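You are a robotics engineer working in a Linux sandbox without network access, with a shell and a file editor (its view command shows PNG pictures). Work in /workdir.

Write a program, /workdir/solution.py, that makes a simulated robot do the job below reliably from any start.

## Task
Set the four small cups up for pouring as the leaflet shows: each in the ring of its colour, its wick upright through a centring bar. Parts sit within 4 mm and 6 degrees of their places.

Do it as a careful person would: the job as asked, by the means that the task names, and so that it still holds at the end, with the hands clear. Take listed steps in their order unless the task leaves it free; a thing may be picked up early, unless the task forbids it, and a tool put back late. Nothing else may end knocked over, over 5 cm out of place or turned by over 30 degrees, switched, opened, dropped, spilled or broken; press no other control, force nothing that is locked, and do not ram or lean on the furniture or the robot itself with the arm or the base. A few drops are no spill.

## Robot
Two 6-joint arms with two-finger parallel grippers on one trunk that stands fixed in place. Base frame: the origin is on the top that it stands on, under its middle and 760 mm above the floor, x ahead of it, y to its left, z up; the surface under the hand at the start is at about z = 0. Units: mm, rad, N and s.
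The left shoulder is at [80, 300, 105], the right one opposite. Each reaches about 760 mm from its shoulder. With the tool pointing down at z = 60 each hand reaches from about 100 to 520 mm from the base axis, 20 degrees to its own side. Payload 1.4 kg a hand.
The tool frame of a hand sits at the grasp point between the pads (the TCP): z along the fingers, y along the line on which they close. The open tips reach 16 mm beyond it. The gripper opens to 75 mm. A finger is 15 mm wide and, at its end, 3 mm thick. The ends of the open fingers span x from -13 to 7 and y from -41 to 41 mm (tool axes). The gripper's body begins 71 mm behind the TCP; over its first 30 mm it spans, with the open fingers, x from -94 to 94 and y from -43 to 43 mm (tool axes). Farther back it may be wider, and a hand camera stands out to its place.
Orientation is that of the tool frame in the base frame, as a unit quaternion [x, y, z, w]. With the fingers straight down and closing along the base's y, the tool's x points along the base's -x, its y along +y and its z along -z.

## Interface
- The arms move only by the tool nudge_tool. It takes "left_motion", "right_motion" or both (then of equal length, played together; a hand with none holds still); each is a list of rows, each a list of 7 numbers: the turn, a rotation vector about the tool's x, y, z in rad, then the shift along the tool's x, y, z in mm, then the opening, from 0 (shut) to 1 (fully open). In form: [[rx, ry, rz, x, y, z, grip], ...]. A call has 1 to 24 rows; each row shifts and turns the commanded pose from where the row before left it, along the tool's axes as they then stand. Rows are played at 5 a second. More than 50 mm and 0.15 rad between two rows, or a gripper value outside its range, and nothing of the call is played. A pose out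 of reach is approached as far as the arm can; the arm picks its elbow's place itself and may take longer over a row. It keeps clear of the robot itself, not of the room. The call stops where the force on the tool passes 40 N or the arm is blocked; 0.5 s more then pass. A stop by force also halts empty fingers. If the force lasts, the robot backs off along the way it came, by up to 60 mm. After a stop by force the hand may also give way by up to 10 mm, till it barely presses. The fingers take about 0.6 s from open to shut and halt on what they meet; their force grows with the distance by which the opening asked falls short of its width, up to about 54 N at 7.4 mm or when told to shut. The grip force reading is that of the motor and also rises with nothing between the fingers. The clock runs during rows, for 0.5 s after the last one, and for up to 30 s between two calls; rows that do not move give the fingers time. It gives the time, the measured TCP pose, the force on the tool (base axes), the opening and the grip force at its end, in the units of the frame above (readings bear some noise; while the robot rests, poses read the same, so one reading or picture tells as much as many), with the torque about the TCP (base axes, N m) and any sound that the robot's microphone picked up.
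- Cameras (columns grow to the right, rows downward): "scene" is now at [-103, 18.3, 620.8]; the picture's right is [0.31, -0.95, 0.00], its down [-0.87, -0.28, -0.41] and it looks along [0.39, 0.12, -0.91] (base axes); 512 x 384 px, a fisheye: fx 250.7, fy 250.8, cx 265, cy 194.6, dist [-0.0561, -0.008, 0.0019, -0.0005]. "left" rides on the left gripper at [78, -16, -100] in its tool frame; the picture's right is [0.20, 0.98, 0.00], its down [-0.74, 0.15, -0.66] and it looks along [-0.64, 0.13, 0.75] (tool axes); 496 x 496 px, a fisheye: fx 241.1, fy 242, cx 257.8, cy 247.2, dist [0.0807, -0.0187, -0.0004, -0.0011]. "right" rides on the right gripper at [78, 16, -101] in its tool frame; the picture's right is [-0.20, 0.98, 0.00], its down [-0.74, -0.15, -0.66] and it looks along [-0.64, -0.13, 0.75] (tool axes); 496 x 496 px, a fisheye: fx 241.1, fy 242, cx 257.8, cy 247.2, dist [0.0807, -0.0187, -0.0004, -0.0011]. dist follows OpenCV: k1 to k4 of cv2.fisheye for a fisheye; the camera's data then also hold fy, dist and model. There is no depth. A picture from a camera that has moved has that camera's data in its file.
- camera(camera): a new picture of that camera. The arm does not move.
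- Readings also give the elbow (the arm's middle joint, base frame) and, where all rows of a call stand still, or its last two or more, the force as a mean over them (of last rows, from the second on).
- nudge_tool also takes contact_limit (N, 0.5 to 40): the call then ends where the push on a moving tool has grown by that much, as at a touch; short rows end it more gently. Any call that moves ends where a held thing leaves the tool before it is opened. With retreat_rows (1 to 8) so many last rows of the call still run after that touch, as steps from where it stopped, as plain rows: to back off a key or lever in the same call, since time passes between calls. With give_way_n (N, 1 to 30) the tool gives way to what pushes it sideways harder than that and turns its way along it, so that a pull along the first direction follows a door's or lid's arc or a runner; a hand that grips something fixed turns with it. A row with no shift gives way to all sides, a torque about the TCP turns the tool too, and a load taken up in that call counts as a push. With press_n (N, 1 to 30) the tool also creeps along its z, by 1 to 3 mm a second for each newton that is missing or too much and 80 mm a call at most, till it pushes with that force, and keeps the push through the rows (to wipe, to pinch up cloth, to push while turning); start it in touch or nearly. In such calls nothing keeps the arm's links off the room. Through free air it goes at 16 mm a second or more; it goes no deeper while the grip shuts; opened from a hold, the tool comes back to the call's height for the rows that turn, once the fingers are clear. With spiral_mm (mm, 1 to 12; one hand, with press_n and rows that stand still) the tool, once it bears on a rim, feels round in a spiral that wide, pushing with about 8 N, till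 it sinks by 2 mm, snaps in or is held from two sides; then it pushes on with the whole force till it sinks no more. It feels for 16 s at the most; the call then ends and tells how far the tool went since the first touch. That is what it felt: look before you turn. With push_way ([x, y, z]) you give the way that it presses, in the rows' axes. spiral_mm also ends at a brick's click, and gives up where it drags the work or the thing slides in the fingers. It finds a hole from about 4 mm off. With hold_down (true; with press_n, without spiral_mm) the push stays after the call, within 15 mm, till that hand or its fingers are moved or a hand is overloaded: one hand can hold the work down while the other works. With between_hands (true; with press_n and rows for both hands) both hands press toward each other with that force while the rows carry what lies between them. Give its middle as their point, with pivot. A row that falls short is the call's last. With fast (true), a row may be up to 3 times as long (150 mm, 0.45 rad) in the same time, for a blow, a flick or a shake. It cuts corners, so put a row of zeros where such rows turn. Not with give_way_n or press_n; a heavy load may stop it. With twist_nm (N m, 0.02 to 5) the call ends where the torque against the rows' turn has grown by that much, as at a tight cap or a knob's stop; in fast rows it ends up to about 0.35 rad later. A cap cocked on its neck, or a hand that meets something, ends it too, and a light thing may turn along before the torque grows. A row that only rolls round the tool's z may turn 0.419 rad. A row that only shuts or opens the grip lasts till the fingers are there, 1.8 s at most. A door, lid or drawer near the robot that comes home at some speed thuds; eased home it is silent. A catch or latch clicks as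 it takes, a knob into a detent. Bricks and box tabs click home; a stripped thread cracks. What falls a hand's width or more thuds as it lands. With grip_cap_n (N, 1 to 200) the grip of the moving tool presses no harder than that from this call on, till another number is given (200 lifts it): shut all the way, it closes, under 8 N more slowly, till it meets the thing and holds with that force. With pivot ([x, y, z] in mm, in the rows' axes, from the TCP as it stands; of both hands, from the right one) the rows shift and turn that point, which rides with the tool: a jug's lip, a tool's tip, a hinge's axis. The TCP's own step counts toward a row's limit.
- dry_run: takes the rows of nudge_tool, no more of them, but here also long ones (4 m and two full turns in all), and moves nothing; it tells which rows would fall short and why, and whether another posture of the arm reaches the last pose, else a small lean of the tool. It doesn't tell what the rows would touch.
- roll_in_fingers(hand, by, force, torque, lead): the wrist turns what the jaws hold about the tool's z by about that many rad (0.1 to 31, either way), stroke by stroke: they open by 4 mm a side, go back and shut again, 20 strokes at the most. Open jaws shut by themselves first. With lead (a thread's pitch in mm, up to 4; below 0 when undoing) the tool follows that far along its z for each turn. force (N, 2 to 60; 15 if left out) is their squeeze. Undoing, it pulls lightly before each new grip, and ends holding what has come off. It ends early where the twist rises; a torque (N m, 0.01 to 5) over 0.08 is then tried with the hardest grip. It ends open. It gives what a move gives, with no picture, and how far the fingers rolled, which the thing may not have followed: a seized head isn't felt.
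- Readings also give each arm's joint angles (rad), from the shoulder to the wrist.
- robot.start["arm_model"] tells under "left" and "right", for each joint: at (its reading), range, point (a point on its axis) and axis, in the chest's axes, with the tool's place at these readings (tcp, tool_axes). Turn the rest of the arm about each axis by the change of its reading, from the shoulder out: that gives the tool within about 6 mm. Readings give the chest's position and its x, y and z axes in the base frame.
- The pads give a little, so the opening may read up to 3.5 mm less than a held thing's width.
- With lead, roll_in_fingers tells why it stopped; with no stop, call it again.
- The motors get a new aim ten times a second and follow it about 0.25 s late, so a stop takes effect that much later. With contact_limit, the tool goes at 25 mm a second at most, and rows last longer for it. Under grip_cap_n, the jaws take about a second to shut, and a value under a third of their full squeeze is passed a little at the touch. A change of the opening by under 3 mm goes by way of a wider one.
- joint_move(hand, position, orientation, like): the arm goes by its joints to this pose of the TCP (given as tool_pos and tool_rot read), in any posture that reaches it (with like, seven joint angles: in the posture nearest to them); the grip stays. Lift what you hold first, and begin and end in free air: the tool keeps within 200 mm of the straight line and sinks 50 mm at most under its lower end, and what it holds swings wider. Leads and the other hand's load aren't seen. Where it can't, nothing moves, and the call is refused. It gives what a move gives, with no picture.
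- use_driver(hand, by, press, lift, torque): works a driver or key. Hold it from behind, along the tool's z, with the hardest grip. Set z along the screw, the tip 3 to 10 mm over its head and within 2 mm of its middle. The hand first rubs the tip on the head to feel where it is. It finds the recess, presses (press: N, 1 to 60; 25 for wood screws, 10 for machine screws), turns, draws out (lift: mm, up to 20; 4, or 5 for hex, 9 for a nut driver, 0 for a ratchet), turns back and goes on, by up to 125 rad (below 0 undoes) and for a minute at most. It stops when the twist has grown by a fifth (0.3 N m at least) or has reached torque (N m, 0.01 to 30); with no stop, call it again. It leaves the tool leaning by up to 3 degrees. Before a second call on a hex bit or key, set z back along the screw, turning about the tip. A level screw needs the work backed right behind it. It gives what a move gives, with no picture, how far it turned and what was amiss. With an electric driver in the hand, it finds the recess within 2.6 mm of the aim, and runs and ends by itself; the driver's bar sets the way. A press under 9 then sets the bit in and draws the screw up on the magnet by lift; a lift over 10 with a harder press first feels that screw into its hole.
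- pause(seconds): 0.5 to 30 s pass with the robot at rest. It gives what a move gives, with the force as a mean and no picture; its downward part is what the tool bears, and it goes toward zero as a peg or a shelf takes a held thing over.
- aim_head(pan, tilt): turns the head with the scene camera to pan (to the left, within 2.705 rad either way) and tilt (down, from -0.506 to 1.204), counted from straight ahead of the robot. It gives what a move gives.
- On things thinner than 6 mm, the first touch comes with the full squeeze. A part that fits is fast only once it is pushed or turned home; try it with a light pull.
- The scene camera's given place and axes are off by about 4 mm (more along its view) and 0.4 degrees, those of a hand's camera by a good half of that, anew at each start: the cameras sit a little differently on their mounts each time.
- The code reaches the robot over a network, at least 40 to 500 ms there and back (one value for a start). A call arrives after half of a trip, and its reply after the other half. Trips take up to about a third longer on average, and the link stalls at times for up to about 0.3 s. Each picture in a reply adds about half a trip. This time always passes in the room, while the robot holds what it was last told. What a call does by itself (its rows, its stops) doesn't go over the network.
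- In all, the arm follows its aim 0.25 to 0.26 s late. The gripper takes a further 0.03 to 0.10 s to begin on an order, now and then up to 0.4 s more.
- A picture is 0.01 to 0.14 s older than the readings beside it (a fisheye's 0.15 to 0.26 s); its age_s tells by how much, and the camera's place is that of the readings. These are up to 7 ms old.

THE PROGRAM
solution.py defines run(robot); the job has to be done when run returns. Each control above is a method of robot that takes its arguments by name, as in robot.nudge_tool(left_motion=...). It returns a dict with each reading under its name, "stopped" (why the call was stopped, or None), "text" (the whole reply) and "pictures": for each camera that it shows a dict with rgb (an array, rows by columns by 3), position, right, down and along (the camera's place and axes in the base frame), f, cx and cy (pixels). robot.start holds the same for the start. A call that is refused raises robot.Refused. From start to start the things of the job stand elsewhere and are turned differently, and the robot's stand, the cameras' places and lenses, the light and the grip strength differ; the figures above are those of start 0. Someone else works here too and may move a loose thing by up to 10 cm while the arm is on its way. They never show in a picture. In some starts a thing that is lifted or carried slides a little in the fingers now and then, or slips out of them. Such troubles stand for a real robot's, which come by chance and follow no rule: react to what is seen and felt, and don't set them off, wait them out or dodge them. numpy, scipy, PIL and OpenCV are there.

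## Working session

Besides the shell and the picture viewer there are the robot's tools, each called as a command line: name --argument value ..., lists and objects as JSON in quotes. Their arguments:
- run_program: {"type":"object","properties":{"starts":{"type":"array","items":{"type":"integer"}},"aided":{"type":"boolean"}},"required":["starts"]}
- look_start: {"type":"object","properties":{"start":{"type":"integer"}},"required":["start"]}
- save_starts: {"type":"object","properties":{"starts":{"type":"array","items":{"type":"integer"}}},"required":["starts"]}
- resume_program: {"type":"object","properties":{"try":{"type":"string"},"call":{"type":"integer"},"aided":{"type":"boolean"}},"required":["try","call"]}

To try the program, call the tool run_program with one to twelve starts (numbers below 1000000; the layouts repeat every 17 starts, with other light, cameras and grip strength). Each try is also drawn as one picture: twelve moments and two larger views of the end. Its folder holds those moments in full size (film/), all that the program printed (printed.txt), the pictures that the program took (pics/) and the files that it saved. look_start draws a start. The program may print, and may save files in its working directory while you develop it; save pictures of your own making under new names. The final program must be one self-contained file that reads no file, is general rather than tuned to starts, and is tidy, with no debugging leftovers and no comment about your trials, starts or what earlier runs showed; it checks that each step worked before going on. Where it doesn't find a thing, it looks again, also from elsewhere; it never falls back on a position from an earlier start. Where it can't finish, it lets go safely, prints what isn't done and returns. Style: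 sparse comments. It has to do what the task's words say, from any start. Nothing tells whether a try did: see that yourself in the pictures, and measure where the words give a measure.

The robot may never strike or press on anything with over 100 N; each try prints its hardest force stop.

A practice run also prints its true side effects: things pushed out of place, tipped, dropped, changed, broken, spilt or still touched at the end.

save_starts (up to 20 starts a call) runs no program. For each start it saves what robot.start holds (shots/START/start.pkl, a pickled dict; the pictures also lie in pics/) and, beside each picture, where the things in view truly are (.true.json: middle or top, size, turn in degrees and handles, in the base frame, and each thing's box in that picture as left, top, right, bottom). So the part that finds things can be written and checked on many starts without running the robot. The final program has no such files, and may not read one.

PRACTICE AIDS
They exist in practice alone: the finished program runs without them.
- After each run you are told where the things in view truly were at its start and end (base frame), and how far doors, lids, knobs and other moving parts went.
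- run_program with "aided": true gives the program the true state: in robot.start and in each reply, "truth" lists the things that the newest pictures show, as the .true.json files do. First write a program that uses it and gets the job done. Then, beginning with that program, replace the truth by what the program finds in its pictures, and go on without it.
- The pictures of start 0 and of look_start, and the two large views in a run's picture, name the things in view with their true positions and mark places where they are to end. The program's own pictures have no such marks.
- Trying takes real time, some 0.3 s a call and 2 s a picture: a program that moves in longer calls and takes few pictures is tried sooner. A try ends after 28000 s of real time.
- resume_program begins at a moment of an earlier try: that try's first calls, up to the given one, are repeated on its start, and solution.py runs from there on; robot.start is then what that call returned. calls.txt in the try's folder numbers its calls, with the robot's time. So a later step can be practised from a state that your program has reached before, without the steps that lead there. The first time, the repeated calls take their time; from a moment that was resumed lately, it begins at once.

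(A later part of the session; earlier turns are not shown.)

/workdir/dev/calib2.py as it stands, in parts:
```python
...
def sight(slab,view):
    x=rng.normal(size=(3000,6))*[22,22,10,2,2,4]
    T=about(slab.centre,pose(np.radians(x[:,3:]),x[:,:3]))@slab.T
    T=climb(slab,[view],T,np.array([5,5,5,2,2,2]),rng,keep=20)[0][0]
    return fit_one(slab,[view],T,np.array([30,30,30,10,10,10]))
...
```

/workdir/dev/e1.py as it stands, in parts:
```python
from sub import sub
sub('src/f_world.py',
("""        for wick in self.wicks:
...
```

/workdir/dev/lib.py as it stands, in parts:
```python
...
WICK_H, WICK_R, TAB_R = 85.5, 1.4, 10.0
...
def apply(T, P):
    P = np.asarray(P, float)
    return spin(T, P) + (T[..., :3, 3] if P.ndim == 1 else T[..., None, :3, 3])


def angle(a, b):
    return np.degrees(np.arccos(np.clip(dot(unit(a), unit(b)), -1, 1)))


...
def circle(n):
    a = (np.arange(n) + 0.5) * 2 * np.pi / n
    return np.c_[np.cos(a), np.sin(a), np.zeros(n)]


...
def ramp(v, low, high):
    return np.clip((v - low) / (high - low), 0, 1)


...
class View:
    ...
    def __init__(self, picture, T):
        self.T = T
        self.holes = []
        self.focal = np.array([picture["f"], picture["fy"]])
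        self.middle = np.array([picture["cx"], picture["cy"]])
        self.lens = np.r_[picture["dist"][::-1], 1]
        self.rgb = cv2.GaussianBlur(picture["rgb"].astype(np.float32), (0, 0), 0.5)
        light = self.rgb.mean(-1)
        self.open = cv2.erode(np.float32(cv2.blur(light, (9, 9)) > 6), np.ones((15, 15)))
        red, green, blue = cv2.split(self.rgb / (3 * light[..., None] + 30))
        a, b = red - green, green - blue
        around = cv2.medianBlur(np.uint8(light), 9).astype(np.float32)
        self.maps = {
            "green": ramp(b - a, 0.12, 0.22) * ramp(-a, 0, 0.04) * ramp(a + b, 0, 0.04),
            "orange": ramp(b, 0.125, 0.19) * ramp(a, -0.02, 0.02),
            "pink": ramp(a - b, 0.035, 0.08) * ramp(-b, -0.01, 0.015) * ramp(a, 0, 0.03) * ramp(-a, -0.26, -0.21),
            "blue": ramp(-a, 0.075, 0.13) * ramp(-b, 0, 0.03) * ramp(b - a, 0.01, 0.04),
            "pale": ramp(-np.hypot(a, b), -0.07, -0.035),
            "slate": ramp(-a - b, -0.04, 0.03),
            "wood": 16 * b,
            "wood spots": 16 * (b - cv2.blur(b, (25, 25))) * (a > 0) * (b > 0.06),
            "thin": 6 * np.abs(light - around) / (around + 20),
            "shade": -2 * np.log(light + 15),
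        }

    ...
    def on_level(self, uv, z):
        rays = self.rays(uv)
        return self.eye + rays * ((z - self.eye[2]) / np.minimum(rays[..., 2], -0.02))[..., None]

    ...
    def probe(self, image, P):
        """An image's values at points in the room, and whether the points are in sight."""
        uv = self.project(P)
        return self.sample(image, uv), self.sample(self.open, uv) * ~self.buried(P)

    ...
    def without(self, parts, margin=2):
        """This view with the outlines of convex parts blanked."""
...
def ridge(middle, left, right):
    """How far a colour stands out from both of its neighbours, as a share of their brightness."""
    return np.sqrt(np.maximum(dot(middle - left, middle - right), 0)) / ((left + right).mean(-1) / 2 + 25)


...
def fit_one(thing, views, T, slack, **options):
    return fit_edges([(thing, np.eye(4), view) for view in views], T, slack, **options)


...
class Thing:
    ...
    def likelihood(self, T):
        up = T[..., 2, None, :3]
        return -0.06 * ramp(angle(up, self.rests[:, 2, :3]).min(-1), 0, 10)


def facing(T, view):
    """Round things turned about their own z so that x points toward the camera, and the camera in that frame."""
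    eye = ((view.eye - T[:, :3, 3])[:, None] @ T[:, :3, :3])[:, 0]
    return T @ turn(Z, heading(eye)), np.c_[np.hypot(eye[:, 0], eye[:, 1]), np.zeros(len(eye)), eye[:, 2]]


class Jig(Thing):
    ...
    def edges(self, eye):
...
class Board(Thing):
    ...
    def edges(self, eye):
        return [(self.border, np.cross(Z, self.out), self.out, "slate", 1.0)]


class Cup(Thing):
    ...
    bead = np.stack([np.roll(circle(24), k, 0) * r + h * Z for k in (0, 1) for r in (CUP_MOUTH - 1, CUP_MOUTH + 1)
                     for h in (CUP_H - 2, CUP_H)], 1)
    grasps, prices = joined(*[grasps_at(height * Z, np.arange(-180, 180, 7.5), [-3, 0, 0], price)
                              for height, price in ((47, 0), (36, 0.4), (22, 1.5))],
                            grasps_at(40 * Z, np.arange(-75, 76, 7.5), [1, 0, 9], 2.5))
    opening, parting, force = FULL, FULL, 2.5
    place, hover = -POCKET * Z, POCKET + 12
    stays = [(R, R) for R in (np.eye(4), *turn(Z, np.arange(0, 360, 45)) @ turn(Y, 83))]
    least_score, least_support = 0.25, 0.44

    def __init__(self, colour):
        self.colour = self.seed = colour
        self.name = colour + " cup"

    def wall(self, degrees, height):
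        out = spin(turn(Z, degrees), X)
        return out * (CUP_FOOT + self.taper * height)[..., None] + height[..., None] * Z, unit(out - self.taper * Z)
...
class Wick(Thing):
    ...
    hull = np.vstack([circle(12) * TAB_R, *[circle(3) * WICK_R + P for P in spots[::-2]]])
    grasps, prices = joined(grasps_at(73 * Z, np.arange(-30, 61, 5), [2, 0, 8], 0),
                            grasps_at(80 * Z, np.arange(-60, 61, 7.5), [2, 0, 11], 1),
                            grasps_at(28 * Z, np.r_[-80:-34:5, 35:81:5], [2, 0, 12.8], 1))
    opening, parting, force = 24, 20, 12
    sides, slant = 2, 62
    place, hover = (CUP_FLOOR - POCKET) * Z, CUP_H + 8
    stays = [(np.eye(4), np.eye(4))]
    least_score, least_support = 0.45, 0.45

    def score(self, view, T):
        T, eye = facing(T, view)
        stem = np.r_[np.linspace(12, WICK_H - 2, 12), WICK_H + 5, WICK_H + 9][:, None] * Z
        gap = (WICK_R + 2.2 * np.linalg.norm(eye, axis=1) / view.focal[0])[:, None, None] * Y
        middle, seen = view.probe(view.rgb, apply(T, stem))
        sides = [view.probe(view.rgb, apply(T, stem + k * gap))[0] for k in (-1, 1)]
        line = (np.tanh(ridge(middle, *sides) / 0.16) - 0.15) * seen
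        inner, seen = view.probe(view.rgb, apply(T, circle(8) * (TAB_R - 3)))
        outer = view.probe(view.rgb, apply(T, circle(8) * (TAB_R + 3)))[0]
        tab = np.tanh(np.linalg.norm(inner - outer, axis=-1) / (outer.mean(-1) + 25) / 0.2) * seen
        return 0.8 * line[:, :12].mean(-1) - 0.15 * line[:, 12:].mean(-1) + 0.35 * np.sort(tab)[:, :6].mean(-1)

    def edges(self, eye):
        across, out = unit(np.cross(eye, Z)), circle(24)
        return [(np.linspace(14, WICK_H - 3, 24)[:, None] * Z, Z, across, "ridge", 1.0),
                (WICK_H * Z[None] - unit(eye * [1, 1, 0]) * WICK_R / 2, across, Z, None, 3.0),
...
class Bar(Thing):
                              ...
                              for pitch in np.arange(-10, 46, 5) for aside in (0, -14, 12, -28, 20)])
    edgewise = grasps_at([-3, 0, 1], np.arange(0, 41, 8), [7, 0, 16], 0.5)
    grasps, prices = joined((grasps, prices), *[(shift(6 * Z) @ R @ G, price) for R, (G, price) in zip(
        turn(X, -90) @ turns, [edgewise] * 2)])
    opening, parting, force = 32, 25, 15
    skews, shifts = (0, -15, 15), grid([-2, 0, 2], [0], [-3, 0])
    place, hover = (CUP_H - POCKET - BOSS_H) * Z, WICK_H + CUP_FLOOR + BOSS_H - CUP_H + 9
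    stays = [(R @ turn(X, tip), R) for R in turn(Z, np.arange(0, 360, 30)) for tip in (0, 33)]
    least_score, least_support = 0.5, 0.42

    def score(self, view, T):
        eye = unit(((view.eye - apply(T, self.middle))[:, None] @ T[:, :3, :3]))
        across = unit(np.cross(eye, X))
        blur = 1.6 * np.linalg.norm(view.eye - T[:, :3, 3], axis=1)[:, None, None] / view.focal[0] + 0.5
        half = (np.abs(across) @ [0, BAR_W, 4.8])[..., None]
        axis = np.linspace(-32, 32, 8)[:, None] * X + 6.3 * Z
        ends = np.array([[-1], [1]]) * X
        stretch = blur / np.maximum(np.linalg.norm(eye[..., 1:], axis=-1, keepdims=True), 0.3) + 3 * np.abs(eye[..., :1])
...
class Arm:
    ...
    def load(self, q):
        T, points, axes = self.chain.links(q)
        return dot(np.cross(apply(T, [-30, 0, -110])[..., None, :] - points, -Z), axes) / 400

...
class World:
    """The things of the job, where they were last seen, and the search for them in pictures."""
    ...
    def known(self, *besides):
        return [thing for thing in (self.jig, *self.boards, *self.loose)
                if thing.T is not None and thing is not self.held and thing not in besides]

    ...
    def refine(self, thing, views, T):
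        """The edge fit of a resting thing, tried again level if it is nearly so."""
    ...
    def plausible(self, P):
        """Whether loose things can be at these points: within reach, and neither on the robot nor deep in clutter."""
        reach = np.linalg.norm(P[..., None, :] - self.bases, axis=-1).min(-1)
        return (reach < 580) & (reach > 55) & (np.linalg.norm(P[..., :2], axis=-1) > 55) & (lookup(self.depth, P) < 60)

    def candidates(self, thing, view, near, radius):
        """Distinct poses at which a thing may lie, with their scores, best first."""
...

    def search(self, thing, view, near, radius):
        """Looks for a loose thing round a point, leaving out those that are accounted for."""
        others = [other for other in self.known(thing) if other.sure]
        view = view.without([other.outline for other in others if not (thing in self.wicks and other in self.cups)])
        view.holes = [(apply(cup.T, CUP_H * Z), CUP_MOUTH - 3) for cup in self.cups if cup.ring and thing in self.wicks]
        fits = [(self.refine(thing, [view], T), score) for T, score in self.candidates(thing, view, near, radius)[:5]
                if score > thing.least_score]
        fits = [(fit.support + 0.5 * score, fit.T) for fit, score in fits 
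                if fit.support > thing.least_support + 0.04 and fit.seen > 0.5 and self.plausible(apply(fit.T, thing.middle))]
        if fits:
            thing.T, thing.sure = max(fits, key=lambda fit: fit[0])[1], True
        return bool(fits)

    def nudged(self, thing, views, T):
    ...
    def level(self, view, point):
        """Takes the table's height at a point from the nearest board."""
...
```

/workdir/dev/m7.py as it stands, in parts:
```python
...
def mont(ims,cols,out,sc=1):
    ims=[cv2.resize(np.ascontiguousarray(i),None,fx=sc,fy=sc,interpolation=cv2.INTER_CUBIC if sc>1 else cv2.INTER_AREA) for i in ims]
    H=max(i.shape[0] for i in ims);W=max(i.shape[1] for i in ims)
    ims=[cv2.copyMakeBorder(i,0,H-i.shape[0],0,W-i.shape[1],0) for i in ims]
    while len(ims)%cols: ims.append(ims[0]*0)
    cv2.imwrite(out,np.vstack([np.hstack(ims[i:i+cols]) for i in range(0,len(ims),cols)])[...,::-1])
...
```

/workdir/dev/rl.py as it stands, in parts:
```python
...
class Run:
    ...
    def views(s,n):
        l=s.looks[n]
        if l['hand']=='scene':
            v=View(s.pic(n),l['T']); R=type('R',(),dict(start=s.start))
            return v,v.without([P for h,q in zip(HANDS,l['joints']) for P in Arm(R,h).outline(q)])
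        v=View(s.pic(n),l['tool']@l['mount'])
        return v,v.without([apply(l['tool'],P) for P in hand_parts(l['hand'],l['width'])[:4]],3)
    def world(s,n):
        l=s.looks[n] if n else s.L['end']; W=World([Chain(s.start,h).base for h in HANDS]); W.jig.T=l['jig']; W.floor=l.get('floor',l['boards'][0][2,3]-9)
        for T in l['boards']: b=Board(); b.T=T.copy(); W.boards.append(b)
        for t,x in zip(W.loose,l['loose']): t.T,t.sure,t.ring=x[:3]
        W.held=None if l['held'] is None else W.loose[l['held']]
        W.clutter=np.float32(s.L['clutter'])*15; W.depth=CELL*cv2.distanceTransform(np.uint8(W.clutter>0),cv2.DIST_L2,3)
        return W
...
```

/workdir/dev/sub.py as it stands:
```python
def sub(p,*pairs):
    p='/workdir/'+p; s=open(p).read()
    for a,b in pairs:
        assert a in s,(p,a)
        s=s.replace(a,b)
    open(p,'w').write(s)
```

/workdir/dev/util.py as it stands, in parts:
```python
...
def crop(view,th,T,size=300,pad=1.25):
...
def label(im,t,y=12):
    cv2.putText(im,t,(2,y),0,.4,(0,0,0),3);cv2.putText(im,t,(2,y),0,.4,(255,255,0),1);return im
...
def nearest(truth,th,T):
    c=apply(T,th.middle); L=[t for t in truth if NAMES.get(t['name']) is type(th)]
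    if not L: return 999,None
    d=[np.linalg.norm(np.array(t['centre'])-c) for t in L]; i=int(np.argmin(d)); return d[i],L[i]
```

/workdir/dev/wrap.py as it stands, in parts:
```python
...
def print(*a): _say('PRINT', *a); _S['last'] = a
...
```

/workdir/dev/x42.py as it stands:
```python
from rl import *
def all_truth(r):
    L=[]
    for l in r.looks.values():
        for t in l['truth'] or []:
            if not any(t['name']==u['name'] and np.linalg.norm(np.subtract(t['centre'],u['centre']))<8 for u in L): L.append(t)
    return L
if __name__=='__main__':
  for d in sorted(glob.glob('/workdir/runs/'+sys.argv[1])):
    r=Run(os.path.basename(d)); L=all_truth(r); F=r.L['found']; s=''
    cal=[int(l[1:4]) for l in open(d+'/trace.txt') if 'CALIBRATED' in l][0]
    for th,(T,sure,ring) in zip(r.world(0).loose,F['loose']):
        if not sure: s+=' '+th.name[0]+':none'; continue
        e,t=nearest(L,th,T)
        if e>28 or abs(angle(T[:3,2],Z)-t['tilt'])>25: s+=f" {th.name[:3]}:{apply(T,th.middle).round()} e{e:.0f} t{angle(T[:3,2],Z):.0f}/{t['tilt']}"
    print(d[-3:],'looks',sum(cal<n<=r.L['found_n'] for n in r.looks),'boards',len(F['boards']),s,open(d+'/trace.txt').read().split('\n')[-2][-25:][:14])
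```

```bash
cd /workdir; cat src/e_room.py; sed -n 1,140p src/d_arm.py
```

```text
# ---------------------------------------------------------------- height maps

CELL, CORNER, CELLS = 2.0, np.array([-200.0, -950.0]), np.array([500, 950])


def lookup(heights, P):
    i = np.clip(((P[..., :2] - CORNER) / CELL + 0.5).astype(int), 0, CELLS - 1)
    return heights[i[..., 0], i[..., 1]]


def raster(parts, floor):
    """A height map of convex parts, each painted over the earlier ones at the height of its top."""
    heights = np.full(CELLS, floor, np.float32)
    for P in parts:
        outline = cv2.convexHull(np.int32(np.round((P[:, 1::-1] - CORNER[::-1]) / CELL * 16)))
        cv2.fillConvexPoly(heights, outline, float(P[:, 2].max()), shift=4)
    return heights


def disc(radius):
    return cv2.getStructuringElement(cv2.MORPH_ELLIPSE, (2 * radius + 1,) * 2)


def clutter_in(view, known):
    """How high unknown things may rise. The table is what no sharp edge in the view cuts off from a known thing."""
    view = view.without([thing.outline for thing in known], 4)
    smooth = np.log(cv2.medianBlur(cv2.morphologyEx(view.rgb, cv2.MORPH_CLOSE, disc(1)), 5) + 15)
    slope = np.hypot(*(np.linalg.norm(cv2.Sobel(smooth, -1, k, 1 - k), axis=-1) for k in (0, 1))) / 8
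    edges = cv2.dilate(np.uint8((slope > 0.06) & (view.open > 0)), disc(5))
    regions = cv2.connectedComponents(1 - edges, connectivity=4)[1]
    u, v = np.int32(np.clip(view.project(np.array([thing.centre for thing in known])), 0, np.array(edges.shape[::-1]) - 1)).T
    odd = 1 - cv2.dilate(np.uint8(np.isin(regions, regions[v, u]) & (regions > 0)), disc(6))
    odd = np.float32(cv2.morphologyEx(odd, cv2.MORPH_OPEN, disc(2)))
    P = grid(*[CORNER[k] + CELL * np.arange(0, CELLS[k], 2) for k in (0, 1)], [0])
    inside = [view.probe(odd, P + z * Z)[0] > 0.5 for z in range(0, 300, 15)]
    heights = 15 * np.cumprod(inside, 0).sum(0).reshape(CELLS // 2)
    return cv2.dilate(np.float32(heights).repeat(2, 0).repeat(2, 1), disc(3))


def way_up(T):
    """The direction nearest to straight up in which the fingers slide off what is between them."""
    return unit(Z - T[..., 2, 1, None] * T[..., :3, 1])


class Room:
    """What a hand has to keep clear of."""

    def __init__(self, parts, floor, clutter):
        heights = raster(sorted(parts, key=lambda P: P[:, 2].max()), floor)
        self.low = floor + BOARD_TOP + 3
        self.near, self.wide, self.far = (cv2.dilate(heights, disc(radius)) for radius in (1, 3, 8))
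        self.clutter = clutter

    def intrusion(self, P):
        return (lookup(self.clutter, P) > np.maximum(P[..., 2], 0)).mean(-1)

    def rate(self, arm, tools, opening, hover, slant):
        """Costs of tool poses: infinite out of reach, in collision or with the jaws slanted by more than slant."""
        flat = tools.reshape(-1, 4, 4)
        costs = np.full(len(flat), np.inf)
        fit = np.flatnonzero((flat[:, 2, 2] < -0.25) & (np.abs(flat[:, 2, 1]) < np.sin(np.radians(slant))))
        if len(fit):
            q, margin = arm.solve(flat[fit])
            margin = np.minimum(margin, arm.solve(shift(hover * way_up(flat[fit])) @ flat[fit])[1])
            fit, q, margin = fit[margin > 0], q[margin > 0], margin[margin > 0]
        parts = hand_parts(arm.hand, opening)
        fingers, hand = np.vstack(parts[:2]), np.vstack(parts[2:])
        for first in range(0, len(fit), 1000):
            some = slice(first, first + 1000)
            T = flat[fit[some]]
            P, Q = apply(T, fingers), apply(T, hand)
            gap = np.minimum((P[..., 2] - lookup(self.near, P)).min(1), (Q[..., 2] - lookup(self.wide, Q)).min(1) - 7)
            P = np.hstack([P, Q])
            beside = lookup(self.far, P)
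            cost = (np.minimum(40 * (ramp(beside - P[..., 2], -12, 0) * (beside > self.low)).mean(1), 2.5)
                    + 30 * self.intrusion(P) + 2 * ramp(-gap, -1, 2) + 1.5 * ramp(-margin[some], -0.12, 0)
                    + (angle(T[:, :3, 2], -Z) / 42) ** 3 + 3 * np.abs(T[:, 2, 1]) + 0.25 * np.abs(q[some, 5]))
            costs[fit[some]] = np.where(gap > -2.5, cost, np.inf)
        return costs.reshape(tools.shape[:-2])
# ---------------------------------------------------------------- arms

class Setback(Exception):
    """A step did not work; the job goes on from what the cameras show."""


class Arm:
    """An arm whose readings are corrected by a calibration and whose commands run ahead of its friction."""

    def __init__(self, robot, hand):
        self.robot, self.hand = robot, hand
        self.chain = Chain(robot.start, hand)
        self.mount = MOUNTS[hand]
        self.errors = np.array([np.zeros(6), np.zeros(6), GIVE])
        self.gains = np.array([-np.ones(6), np.ones(6)])
        self.opening = FULL
        self.read(robot.start)
        self.command = self.reading
        self.home = self.chain.inverse(tool_pose(self.chain.base + [20, 250 * SIDE[hand], 215], 85 * SIDE[hand], 20))
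        self.other, self.adrift, self.caution = None, False, CAUTION

    def read(self, reply):
        self.reading = np.array(reply[self.hand + "_joint angles"])[JOINTS]
        self.width = reply[self.hand + "_width"]

    def load(self, q):
        T, points, axes = self.chain.links(q)
        return dot(np.cross(apply(T, [-30, 0, -110])[..., None, :] - points, -Z), axes) / 400

    def bend(self, q, errors=None):
        """True joint angles minus the motors' ones: an offset and a sag under the hand's weight."""
        offset, sag, _ = self.errors if errors is None else errors
        return offset + sag * self.load(q)

    def motors_for(self, q):
        return q - self.bend(q - self.bend(q))

    @property
    def motors(self):
        return self.reading + self.errors[2] * (self.command - self.reading)

    @property
    def joints(self):
        return self.motors + self.bend(self.motors)

    @property
    def tool(self):
        return self.chain.forward(self.joints)

    @property
    def holds(self):
        return self.width > self.opening + 0.7

    def clearance(self, q):
        """How far the hand and wrist stay from the rest of the robot, with the other arm at home."""
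        T, points, _ = self.chain.links(q)
        hand = apply(T, BALLS[:, :3] * [1, SIDE[self.hand], 1])
        balls, radii = np.concatenate([hand, points[..., 3:5, :]], -2), np.r_[BALLS[:, 3], 52, 52]
        rods = MAST + [(*self.other.chain.links(self.other.home - self.other.errors[0])[1][1:3], 56)]
        rods += [(arm.chain.base + [0, 73, 35], arm.chain.base + [0, -73, 35], 41) for arm in (self, self.other)]
        own = gap(hand, points[..., 1:2, :], points[..., 2:3, :]) - BALLS[:, 3] - 45
        return np.min([own.min(-1)] + [(gap(balls, a, b) - radii - radius).min(-1) for a, b, radius in rods], 0)

    def solve(self, T):
        """Joint angles for tool poses, and their margin to the limits, a stretched elbow and the robot itself."""
        q = self.chain.inverse(T)
        motors = q - self.errors[0]
        margin = np.array(np.min([self.chain.margin(motors) - 0.04, self.chain.margin(q), np.nan_to_num(q[..., 2]) - 0.42], 0))
        some = margin > -0.1
        if some.any():
            margin[some] = np.minimum(margin[some], (self.clearance(motors[some]) - self.caution) / 100)
        return q, margin

    def outline(self, q):
        """Convex parts that cover the whole arm."""
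        T, points, _ = self.chain.links(q)
        points[0] = self.chain.base
        ball = 52 * unit(box((-1, -1, -1), (1, 1, 1), 1))
        links = [np.vstack([a + ball, b + ball]) for a, b in zip(points, points[1:])]
        return links + [apply(T, P) for P in hand_parts(self.hand, self.width)]

    def play(self, rows, **options):
        for first in range(0, len(rows), 24):
            try:
                reply = self.robot.nudge_tool(**{self.hand + "_motion": rows[first:first + 24]}, **options)
            except self.robot.Refused as refusal:
                self.adrift = True
                raise Setback(refusal)
            self.read(reply)
            if reply["stopped"]:
                self.command = self.reading
                raise Setback(f"the {self.hand} arm stopped: {reply['stopped']}")
            if "out of reach" in reply["text"]:
                self.command, self.adrift, self.caution = self.reading, True, min(self.caution + 3, 19)
                raise Setback(f"the {self.hand} arm fell short")

    def anchor(self):
        """After a row that fell short the commanded pose is unknown; a move to where the hand is settles it."""
        self.command, T = self.reading, self.chain.forward(self.reading)
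        with suppress(self.robot.Refused):
            self.read(self.robot.joint_move(hand=self.hand, position=T[:3, 3].tolist(), like=np.insert(self.reading, 2, 0).tolist(),
                                            orientation=Rotation.from_matrix(T[:3, :3]).as_quat().tolist()))
            self.adrift = False

    def grip(self, *openings, **options):
        self.opening = openings[-1]
        self.play([[0] * 6 + [float(opening / FULL)] for opening in openings], **options)

    def release(self, opening):
        """Opens by small steps at first, so that nothing springs away."""
        self.grip(*np.minimum(self.width + np.array([3.5, 7, 10.5, 15, FULL, FULL]), max(opening, self.width)))

    def spaced(self, path, step):
        """Joint angles along a path, about step mm apart and closer at its ends."""
        T = self.chain.forward(path)
        lengths = np.maximum(np.linalg.norm(np.diff(T[:, :3, 3], axis=0), axis=1),
                             330 * np.abs(np.diff(path, axis=0)).max(1))
        way = np.r_[0, np.cumsum(lengths + 1e-6)]
        t = np.linspace(0, 1, int(np.ceil(way[-1] / step)) + 1)
        t = 0.4 * t + 0.6 * t * t * (3 - 2 * t)
        return np.stack([np.interp(t * way[-1], way, column) for column in path.T], 1)

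    def move(self, *legs, opening=None):
        """Follows legs, each true joint angles and a step in mm a row, slowing between them."""
        if self.adrift:
            self.anchor()
        legs = [leg for leg in legs if len(leg[0])] or [(self.joints, 10)]
        at, lead, commands = self.motors, self.command - self.motors, [self.command]
        for path, step in legs:
            aims = self.spaced(np.vstack([at, self.motors_for(np.atleast_2d(path))]), step)
            moving = np.ptp(aims, axis=0) > 0.0012
            friction = LEAD[0] + LEAD[1] * np.abs(self.load(aims))
            lead = np.clip(lead, *0.6 * self.gains * friction[0])
            for i, way in enumerate(np.diff(aims, axis=0) * moving):
                lead = np.select([way < 0, way > 0], self.gains * friction[i + 1], lead)
                commands += [at + np.clip(lead, *0.8 * self.gains * friction[0])] * (i == 0) + [aims[i + 1] + lead]
            at = aims[-1]
        self.opening = self.opening if opening is None else opening
        self.command = commands[-1]
        self.play(self.rows(commands + commands[-1:]))
```

```bash
cd /workdir/dev; cat > x46.py <<'E'
from x44 import *
np.set_printoptions(precision=2,suppress=True,linewidth=200)
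C=[x for x in R if x['kind']=='wick' and x['ok'] and x['seen']>.5]
TP=[x for x in C if x['tp']]; FP=[x for x in C if not x['tp'] and x['sup']>.4]
for k in TP[0]['f']: print(f'{k:8s}',np.percentile([x['f'][k] for x in TP],[1,5,25,50,75,95,99]),np.percentile([x['f'][k] for x in FP],[5,25,50,75,95]))
print(len(TP),len(FP),'rank',np.bincount([x['k'] for x in TP]))
def merit(x):
    f=x['f']
    return x['sup']+.6*x['score']-.3*(x['tilt']>8)-.2*ramp(x['off'],0,30)-.3*ramp(x['dist'],330,500)-.4*ramp(-f['rel'],-.65,-.35)-.4*(1-f['pale']*f['tabpale'])-.3*ramp(f['side'],.15,.4)
for nm,S in (('TP',TP),('TP<350',[x for x in TP if x['dist']<350]),('FP',[x for x in FP if not x['near']]),('near',[x for x in FP if x['near']])):
    print(nm,len(S),np.percentile([merit(x) for x in S],[0,5,10,25,50,75,90,99,100]))
for x in sorted(FP,key=merit)[::-1][:14]: print(x['run'][-2:],x['n'],f"m{merit(x):.2f} sc{x['score']:.2f} af{x['after']:.2f} su{x['sup']:.2f} e{x['e']:.0f} t{x['tilt']:.0f} d{x['dist']:.0f} off{x['off']:.0f}",{k:round(float(v),2) for k,v in x['f'].items() if k in('rel','pale','side','cont','tabpale','outvar','tabc')})
C=[x for x in R if x['kind']=='bar' and x['ok'] and x['seen']>.5]
TP=[x for x in C if x['tp']]; FP=[x for x in C if not x['tp'] and x['sup']>.35]
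def merit(x): return x['sup']+.6*x['score']-.15*(x['tilt']>8)-.15*(x['tilt']>120)-.2*ramp(x['off'],0,30)-.3*ramp(x['dist'],330,500)
for nm,S in (('TP',TP),('TP<350',[x for x in TP if x['dist']<350]),('TPside',[x for x in TP if x['tilt']>20]),('FP',[x for x in FP if not x['near']]),('near',[x for x in FP if x['near']])):
    print(nm,len(S),np.percentile([merit(x) for x in S],[0,5,10,25,50,75,90,99,100]))
for x in sorted(FP,key=merit)[::-1][:14]: print(x['run'][-2:],x['n'],f"m{merit(x):.2f} sc{x['score']:.2f} af{x['after']:.2f} su{x['sup']:.2f} e{x['e']:.0f} t{x['tilt']:.0f}/{x['true']['tilt']} d{x['dist']:.0f} off{x['off']:.0f}")
print(np.percentile([x['off'] for x in TP],[50,90,95,100]))
E
python x46.py
```

```text
light    [100.63 112.92 132.87 148.84 173.44 208.48 242.87] [ 23.87  36.64  58.65  94.6  159.7 ]
pol      [0.59 0.71 0.84 1.11 1.26 1.47 1.53] [0.46 0.55 0.66 0.81 1.48]
pale     [0.7  0.8  0.96 1.   1.   1.   1.  ] [0.   0.07 0.63 0.98 1.  ]
wood     [-0.36 -0.23 -0.1   0.06  0.21  0.46  0.51] [-0.17  0.21  0.48  0.85  1.29]
side     [0.01 0.02 0.03 0.04 0.06 0.17 0.23] [0.06 0.2  0.37 0.63 1.1 ]
cont     [0.   0.   0.   0.02 0.07 0.36 0.65] [0.   0.01 0.16 0.81 1.1 ]
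tabpale  [0.56 0.94 1.   1.   1.   1.   1.  ] [0.   0.33 0.67 0.94 1.  ]
tabl     [ 88.74  99.67 143.77 185.77 223.39 246.93 248.44] [ 36.12  63.51  85.66 106.52 152.6 ]
tabc     [0.04 0.19 0.33 0.47 0.7  1.   1.18] [0.13 0.21 0.33 0.44 0.66]
outvar   [0.01 0.01 0.02 0.03 0.04 0.18 0.57] [0.09 0.15 0.19 0.24 0.41]
rel      [0.56 0.69 0.82 0.95 1.09 1.36 1.43] [0.16 0.24 0.36 0.58 1.04]
247 875 rank [53 47 35 30 14 17  7 21 13 10]
TP 247 [0.47 0.94 1.01 1.1  1.22 1.29 1.36 1.45 1.47]
TP<350 222 [0.7  1.01 1.04 1.14 1.23 1.3  1.36 1.45 1.47]
FP 861 [-0.85 -0.57 -0.48 -0.3  -0.1   0.12  0.32  0.72  1.05]
near 14 [0.13 0.23 0.31 0.73 0.79 0.88 0.9  0.92 0.92]
02 42 m1.05 sc1.03 af0.89 su0.73 e61 t99 d237 off0 {'pale': 1.0, 'side': 0.02, 'cont': 1.07, 'tabpale': 1.0, 'tabc': 0.51, 'outvar': 0.02, 'rel': 1.37}
16 60 m0.96 sc1.01 af0.90 su0.66 e58 t97 d239 off0 {'pale': 1.0, 'side': 0.05, 'cont': 0.31, 'tabpale': 0.99, 'tabc': 0.56, 'outvar': 0.02, 'rel': 0.76}
17 49 m0.92 sc0.93 af0.88 su0.67 e16 t15 d220 off0 {'pale': 1.0, 'side': 0.04, 'cont': 0.39, 'tabpale': 0.99, 'tabc': 0.85, 'outvar': 0.03, 'rel': 0.79}
16 51 m0.90 sc0.94 af0.81 su0.66 e11 t17 d295 off0 {'pale': 0.99, 'side': 0.04, 'cont': 0.55, 'tabpale': 0.97, 'tabc': 0.67, 'outvar': 0.04, 'rel': 0.95}
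15 68 m0.90 sc0.90 af0.81 su0.67 e12 t19 d269 off0 {'pale': 1.0, 'side': 0.02, 'cont': 1.0, 'tabpale': 1.0, 'tabc': 0.81, 'outvar': 0.04, 'rel': 0.89}
12 43 m0.90 sc0.91 af0.94 su0.65 e51 t102 d267 off0 {'pale': 1.0, 'side': 0.09, 'cont': 0.02, 'tabpale': 1.0, 'tabc': 0.37, 'outvar': 0.08, 'rel': 1.07}
16 49 m0.89 sc0.89 af0.93 su0.65 e14 t15 d303 off0 {'pale': 1.0, 'side': 0.07, 'cont': 0.0, 'tabpale': 1.0, 'tabc': 0.6, 'outvar': 0.14, 'rel': 0.94}
15 68 m0.86 sc0.89 af0.92 su0.63 e32 t16 d291 off0 {'pale': 1.0, 'side': 0.02, 'cont': 0.0, 'tabpale': 1.0, 'tabc': 0.74, 'outvar': 0.17, 'rel': 0.93}
17 53 m0.85 sc0.86 af0.84 su0.64 e56 t94 d275 off0 {'pale': 1.0, 'side': 0.06, 'cont': 0.97, 'tabpale': 1.0, 'tabc': 1.01, 'outvar': 0.02, 'rel': 0.87}
17 45 m0.84 sc0.92 af0.81 su0.60 e54 t93 d221 off0 {'pale': 0.99, 'side': 0.13, 'cont': 1.0, 'tabpale': 0.98, 'tabc': 0.79, 'outvar': 0.21, 'rel': 0.72}
02 57 m0.83 sc0.88 af0.81 su0.64 e54 t89 d312 off0 {'pale': 0.91, 'side': 0.02, 'cont': 0.93, 'tabpale': 1.0, 'tabc': 0.74, 'outvar': 0.03, 'rel': 0.76}
17 51 m0.82 sc0.92 af0.91 su0.58 e19 t15 d194 off0 {'pale': 1.0, 'side': 0.01, 'cont': 0.22, 'tabpale': 0.99, 'tabc': 0.83, 'outvar': 0.01, 'rel': 0.72}
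13 53 m0.80 sc0.87 af0.81 su0.61 e27 t20 d259 off0 {'pale': 0.91, 'side': 0.04, 'cont': 0.47, 'tabpale': 1.0, 'tabc': 0.49, 'outvar': 0.03, 'rel': 0.86}
16 60 m0.79 sc0.88 af0.81 su0.57 e9 t17 d176 off0 {'pale': 1.0, 'side': 0.02, 'cont': 0.96, 'tabpale': 0.99, 'tabc': 0.86, 'outvar': 0.42, 'rel': 0.75}
TP 271 [0.18 0.49 0.55 0.79 1.04 1.25 1.35 1.41 1.42]
TP<350 155 [0.33 0.53 0.75 1.01 1.2  1.32 1.38 1.41 1.42]
TPside 15 [0.67 0.69 0.71 0.74 0.81 0.88 0.91 1.15 1.19]
FP 216 [0.03 0.12 0.16 0.25 0.35 0.43 0.53 0.63 0.79]
near 287 [0.03 0.29 0.36 0.48 0.64 0.75 0.82 1.06 1.22]
02 46 m1.22 sc1.12 af1.11 su0.70 e12 t14/0 d286 off0
04 56 m1.22 sc1.10 af1.06 su0.70 e3 t15/0 d220 off0
06 45 m1.21 sc1.06 af1.04 su0.61 e9 t0/16 d273 off6
09 52 m1.04 sc1.02 af1.00 su0.52 e3 t0/18 d376 off2
05 62 m1.00 sc1.00 af0.97 su0.54 e5 t0/15 d377 off9
12 43 m0.94 sc0.85 af0.84 su0.58 e4 t98/0 d286 off0
12 58 m0.92 sc0.80 af0.74 su0.58 e21 t8/90 d401 off2
12 48 m0.92 sc1.00 af0.94 su0.47 e15 t71/0 d275 off0
15 41 m0.92 sc0.94 af0.85 su0.50 e37 t0/0 d387 off6
02 46 m0.91 sc0.90 af0.82 su0.52 e11 t90/0 d280 off0
16 51 m0.90 sc0.98 af1.03 su0.47 e10 t14/0 d229 off0
06 59 m0.90 sc0.76 af0.74 su0.48 e19 t0/90 d318 off6
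08 40 m0.89 sc0.85 af0.81 su0.52 e7 t90/0 d296 off0
02 46 m0.89 sc0.84 af0.56 su0.54 e10 t90/0 d279 off0
[  0.75  88.26 121.75 161.59]
```

```bash
cd /workdir/dev; python - <<'E'
from sub import sub
sub('src/b_view.py',
('''        around = cv2.medianBlur(np.uint8(light), 9).astype(np.float32)
''','''        around = cv2.medianBlur(np.uint8(light), 9).astype(np.float32)
        pale = ramp(-np.hypot(a, b), -0.07, -0.035)
        white = pale * ramp(light / (np.percentile(light[self.open > 0], 70) + 1), 0.35, 0.65)
'''),
('''            "pale": ramp(-np.hypot(a, b), -0.07, -0.035),
''','''            "pale": pale,
            "white": np.float32(white),
'''),
('"thin": 6 * np.abs(light - around) / (around + 20),','"thin": 6 * white * np.abs(light - around) / (around + 20),'))
sub('src/c_things.py',
('''        return -0.06 * ramp(angle(up, self.rests[:, 2, :3]).min(-1), 0, 10)
''','''        return -0.06 * ramp(angle(up, self.rests[:, 2, :3]).min(-1), 0, 10)

    def doubt(self, view, T):
        """What speaks against a find, besides its score and its edges."""
        return 0
'''),
('least_score, least_support = 0.25, 0.44','least_score, least_support, least_merit = 0.25, 0.44, 0.6'),
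('''    least_score, least_support = 0.45, 0.45

    def score(self, view, T):
        T, eye = facing(T, view)
        stem = np.r_[np.linspace(12, WICK_H - 2, 12), WICK_H + 5, WICK_H + 9][:, None] * Z
        gap = (WICK_R + 2.2 * np.linalg.norm(eye, axis=1) / view.focal[0])[:, None, None] * Y
        middle, seen = view.probe(view.rgb, apply(T, stem))
        sides = [view.probe(view.rgb, apply(T, stem + k * gap))[0] for k in (-1, 1)]
        line = (np.tanh(ridge(middle, *sides) / 0.16) - 0.15) * seen
''','''    least_score, least_support, least_merit = 0.45, 0.45, 0.92

    def stripes(self, view, T, heights):
        """The colours on the stem and to both sides of it, and whether the stem is in sight."""
        T, eye = facing(T, view)
        gap = (WICK_R + 2.2 * np.linalg.norm(eye, axis=1) / view.focal[0])[:, None, None] * Y
        found = [view.probe(view.rgb, apply(T, heights[:, None] * Z + k * gap)) for k in (0, -1, 1)]
        return [rgb for rgb, _ in found], found[0][1]

    def doubt(self, view, T):
        (_, left, right), _ = self.stripes(view, T[None], self.spots[:, 2])
        uneven = np.median(np.linalg.norm(left - right, axis=-1) / ((left + right).mean(-1) / 2 + 25))
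        stem, tab = (view.probe("white", apply(T, P))[0].mean() for P in (self.spots, circle(10) * (TAB_R - 4)))
        return (0.3 * ramp(angle(T[:3, 2], Z), 5, 12) + 0.5 * (1 - stem) + 0.3 * (1 - tab) + 0.3 * ramp(uneven, 0.15, 0.4)
                + 0.3 * ramp(np.linalg.norm(T[:3, 3] - view.eye), 330, 500))

    def score(self, view, T):
        colours, seen = self.stripes(view, T, np.r_[np.linspace(12, WICK_H - 2, 12), WICK_H + 5, WICK_H + 9])
        line = (np.tanh(ridge(*colours) / 0.16) - 0.15) * seen
'''),
('''    least_score, least_support = 0.5, 0.42
''','''    least_score, least_support, least_merit = 0.5, 0.42, 0.9

    def doubt(self, view, T):
        return 0.3 * ramp(angle(T[:3, 2], Z), 40, 180) + 0.3 * ramp(np.linalg.norm(T[:3, 3] - view.eye), 330, 500)
'''))
sub('src/f_world.py',
('def search(self, thing, view, near, radius):','def search(self, thing, view, near, radius, leeway=0.0):'),
('''        fits = [(self.refine(thing, [view], T), score) for T, score in self.candidates(thing, view, near, radius)[:5]
                if score > thing.least_score]
        fits = [(fit.support + 0.5 * score, fit.T) for fit, score in fits 
                if fit.support > thing.least_support + 0.04 and fit.seen > 0.5 and self.plausible(apply(fit.T, thing.middle))]
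        if fits:
            thing.T, thing.sure = max(fits, key=lambda fit: fit[0])[1], True
        return bool(fits)
''','''        guesses = [(T, score) for T, score in self.candidates(thing, view, near, radius) if score > thing.least_score]
        best = thing.least_merit - leeway
        for T, score in sorted(guesses, key=lambda guess: thing.doubt(view, guess[0]) - guess[1])[:6]:
            fit = self.refine(thing, [view], T)
            merit = fit.support + 0.6 * score - thing.doubt(view, fit.T)
            if (merit > best and fit.support > thing.least_support + 0.04 and fit.seen > 0.5
                    and self.plausible(apply(fit.T, thing.middle))):
                best, thing.T, thing.sure = merit, fit.T, True
        return thing.sure
'''))
E
cd ..; ./build.sh; cd dev; grep -n "def nearest" -A12 util.py; cat > x47.py <<'E'
"""search bench: every explore picture on its own, all wicks/bars unknown"""
from x42 import *
from multiprocessing import Pool
def job(name):
    r=Run(name); L=all_truth(r); out=[]
    cal=[int(l[1:4]) for l in open(r.dir+'/trace.txt') if 'CALIBRATED' in l][0]
    for n in [n for n in r.looks if n>cal]:
        W=r.world(n); v=r.views(n)[1]
        for t in W.wicks+W.bars: t.T,t.sure=None,False
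        W.level(v,v.on_level(v.middle,0))
        for grp in (W.wicks,W.bars):
            extra=type(grp[0])(); W.loose.append(extra); grp.append(extra)
            for th in grp:
                if not W.search(th,v,v.eye,450,0.3): break
                T,th.T=th.T,None
                vv=v.without([o.outline for o in W.known() if o.sure]); th.T=T
                f=fit_one(th,[vv],T,np.ones(6)*.01,reaches=(2,)); e,t=nearest(L,th,T)
                out.append(dict(run=name,n=n,kind=th.name,merit=_M[0],sup=f.support,T=T,c=th.centre,e=e,true=t,tilt=angle(T[:3,2],Z),dist=np.linalg.norm(th.centre-v.eye)))
    return out
import lib,inspect,textwrap
_M=lib._M=[0]
exec(textwrap.dedent(inspect.getsource(World.search)).replace('return thing.sure','_M[0]=best; return thing.sure'),lib.__dict__); World.search=lib.search
if __name__=='__main__':
    R=sum(Pool(2).map(job,[os.path.basename(d) for d in sorted(glob.glob('/workdir/runs/'+sys.argv[1]))],1),[]); pickle.dump(R,open('found.pkl','wb')); print(len(R))
E
time timeout 570 python x47.py '019_start10*'
```

```text
47:def nearest(truth,th,T):
48-    c=apply(T,th.middle); L=[t for t in truth if NAMES.get(t['name']) is type(th)]
49-    if not L: return 999,None
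50-    d=[np.linalg.norm(np.array(t['centre'])-c) for t in L]; i=int(np.argmin(d)); return d[i],L[i]
304
real	6m25.134s
user	11m39.979s
sys	0m29.459s
```

```bash
cd /workdir/dev; cat > x48.py <<'E'
from x42 import *
np.set_printoptions(precision=2,suppress=True,linewidth=200)
R=pickle.load(open('found.pkl','rb'))
for x in R: x['tp']=x['e']<32 and abs(x['tilt']-x['true']['tilt'])<20
for kind in ('wick','bar'):
    C=[x for x in R if x['kind']==kind]
    print(kind,'TP',len([x for x in C if x['tp']]),np.percentile([x['merit'] for x in C if x['tp']],[0,5,10,25,50]))
    for x in sorted([x for x in C if not x['tp']],key=lambda x:-x['merit'])[:16]: print('  FP',x['run'][-3:],x['n'],f"m{x['merit']:.2f} e{x['e']:.0f} t{x['tilt']:.0f}/{x['true']['tilt']} d{x['dist']:.0f}",x['c'].round())
for name in sorted({x['run'] for x in R}):
    L=all_truth(Run(name)); s=''
    for t in L:
        if NAMES.get(t['name']) in (Wick,Bar):
            m=sorted([x['merit'] for x in R if x['run']==name and x['tp'] and np.allclose(x['true']['centre'],t['centre'])])[::-1]
            s+=f" {NAMES[t['name']].name[0]}{t['tilt']:.0f}:"+'/'.join(f'{100*v:.0f}' for v in m[:3])
    print(name[-3:],s)
E
python x48.py
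```

```text
wick TP 149 [0.66 0.8  0.87 1.   1.2 ]
  FP 109 46 m0.98 e68 t1/0 d305 [ 167. -541.   44.]
  FP 106 45 m0.91 e239 t1/0 d346 [ 486. -275.   43.]
  FP 102 57 m0.89 e211 t2/0 d297 [536. -37.  41.]
  FP 108 58 m0.80 e313 t38/0 d332 [ 515. -206.   41.]
  FP 105 43 m0.80 e362 t3/0 d394 [501. 176.  48.]
  FP 108 46 m0.79 e145 t92/0 d309 [ 175. -622.   10.]
  FP 104 41 m0.78 e404 t1/0 d377 [490. 195.  45.]
  FP 109 58 m0.77 e110 t97/0 d300 [ 435. -594.   11.]
  FP 109 66 m0.76 e429 t2/0 d404 [508. -83.  41.]
  FP 108 56 m0.76 e104 t88/0 d237 [ 166. -570.    8.]
  FP 104 39 m0.76 e40 t1/0 d229 [ 219. -158.   47.]
  FP 109 56 m0.75 e57 t4/0 d187 [ 165. -484.   46.]
  FP 105 57 m0.74 e275 t97/0 d268 [530.  69.   6.]
  FP 109 52 m0.73 e215 t91/0 d278 [ 165. -294.    9.]
  FP 108 66 m0.73 e110 t94/0 d322 [ 163. -573.    3.]
  FP 104 65 m0.69 e369 t0/0 d298 [ 202. -566.   47.]
bar TP 105 [0.76 0.83 0.86 1.05 1.21]
  FP 102 44 m0.92 e115 t31/0 d343 [321. 116.  46.]
  FP 102 59 m0.84 e11 t90/0 d300 [ 207. -122.   20.]
  FP 106 59 m0.83 e14 t90/0 d346 [  81. -514.   10.]
  FP 105 53 m0.80 e163 t15/0 d460 [519.  27.  11.]
  FP 105 49 m0.80 e311 t27/0 d422 [301. 175.  44.]
  FP 106 43 m0.78 e277 t12/16 d417 [ 251. -196.   40.]
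  FP 105 53 m0.78 e6 t180/0 d340 [ 378. -263.    4.]
  FP 104 65 m0.78 e442 t90/0 d332 [  58. -545.    9.]
  FP 105 49 m0.76 e271 t30/0 d414 [325. 141.  46.]
  FP 108 50 m0.75 e185 t8/0 d471 [ 540. -235.    8.]
  FP 102 42 m0.74 e144 t10/0 d438 [283. 100.  39.]
  FP 104 43 m0.73 e207 t18/0 d448 [530.  40.  13.]
  FP 104 43 m0.73 e139 t18/0 d442 [535. -49.  14.]
  FP 105 55 m0.72 e289 t23/0 d452 [320. 158.  47.]
  FP 108 56 m0.70 e105 t18/0 d477 [ 499. -314.   13.]
  FP 108 56 m0.70 e372 t75/0 d428 [  49. -834.   15.]
102  b0:138/136 w0:142/123/123 b0:142/140/135 w0:142/132/114 b0:130/126/110 w0:137/137/128 b0:138/137/134 w0:127/125/110
104  b0:120 w0:143/140/122 b0:137/134/124 w0:136/128/95 b0:111/109/103 w0:123/121/108 b0:124/116/112 w0:129/127/106
105  w0:126/120/120 b15:139/136/105 w0:134/128/125 b15:129/110/105 w0:132/130/128 b0:127/126/124 w0:136/133/130 b0:142/141/133
106  w0:128/128/124 b0:126/122 w0:121/120/115 b16:128/125/112 w0:136/134/122 b90:85/80/79 b0:130/110/100 w0:139/112/102
108  w0:132/131/128 b0: w0:127/125/123 b0:135/133/129 w0:130/129/129 b0:124/121/119 b0:141/141/139 w0:129/123/122
109  w0:133/129/128 b0:123/116 w0:127/125/118 b18:135/121/115 b0:132/129/127 b0:124/105/100 w0:131/121/120 w0:126/115/93
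```

```bash
cd /workdir/dev; cat > x49.py <<'E'
from x42 import *
R=pickle.load(open('found.pkl','rb'))
for x in R: x['tp']=x['e']<32 and abs(x['tilt']-x['true']['tilt'])<20
ims=[];runs={}
for kind in ('wick','bar'):
    for x in sorted([x for x in R if x['kind']==kind and not x['tp']],key=lambda x:-x['merit'])[:7]:
        r=runs.setdefault(x['run'],Run(x['run']))
        ims.append(label(crop(r.views(x['n'])[1],Wick() if kind=='wick' else Bar(),x['T'],190,1.5),f"{x['run'][-3:]}/{x['n']} {x['merit']:.2f}"))
mont(ims,7,'/workdir/dev/m.png',1)
E
rm -f m.png; python x49.py
```

```text
(no output)
```

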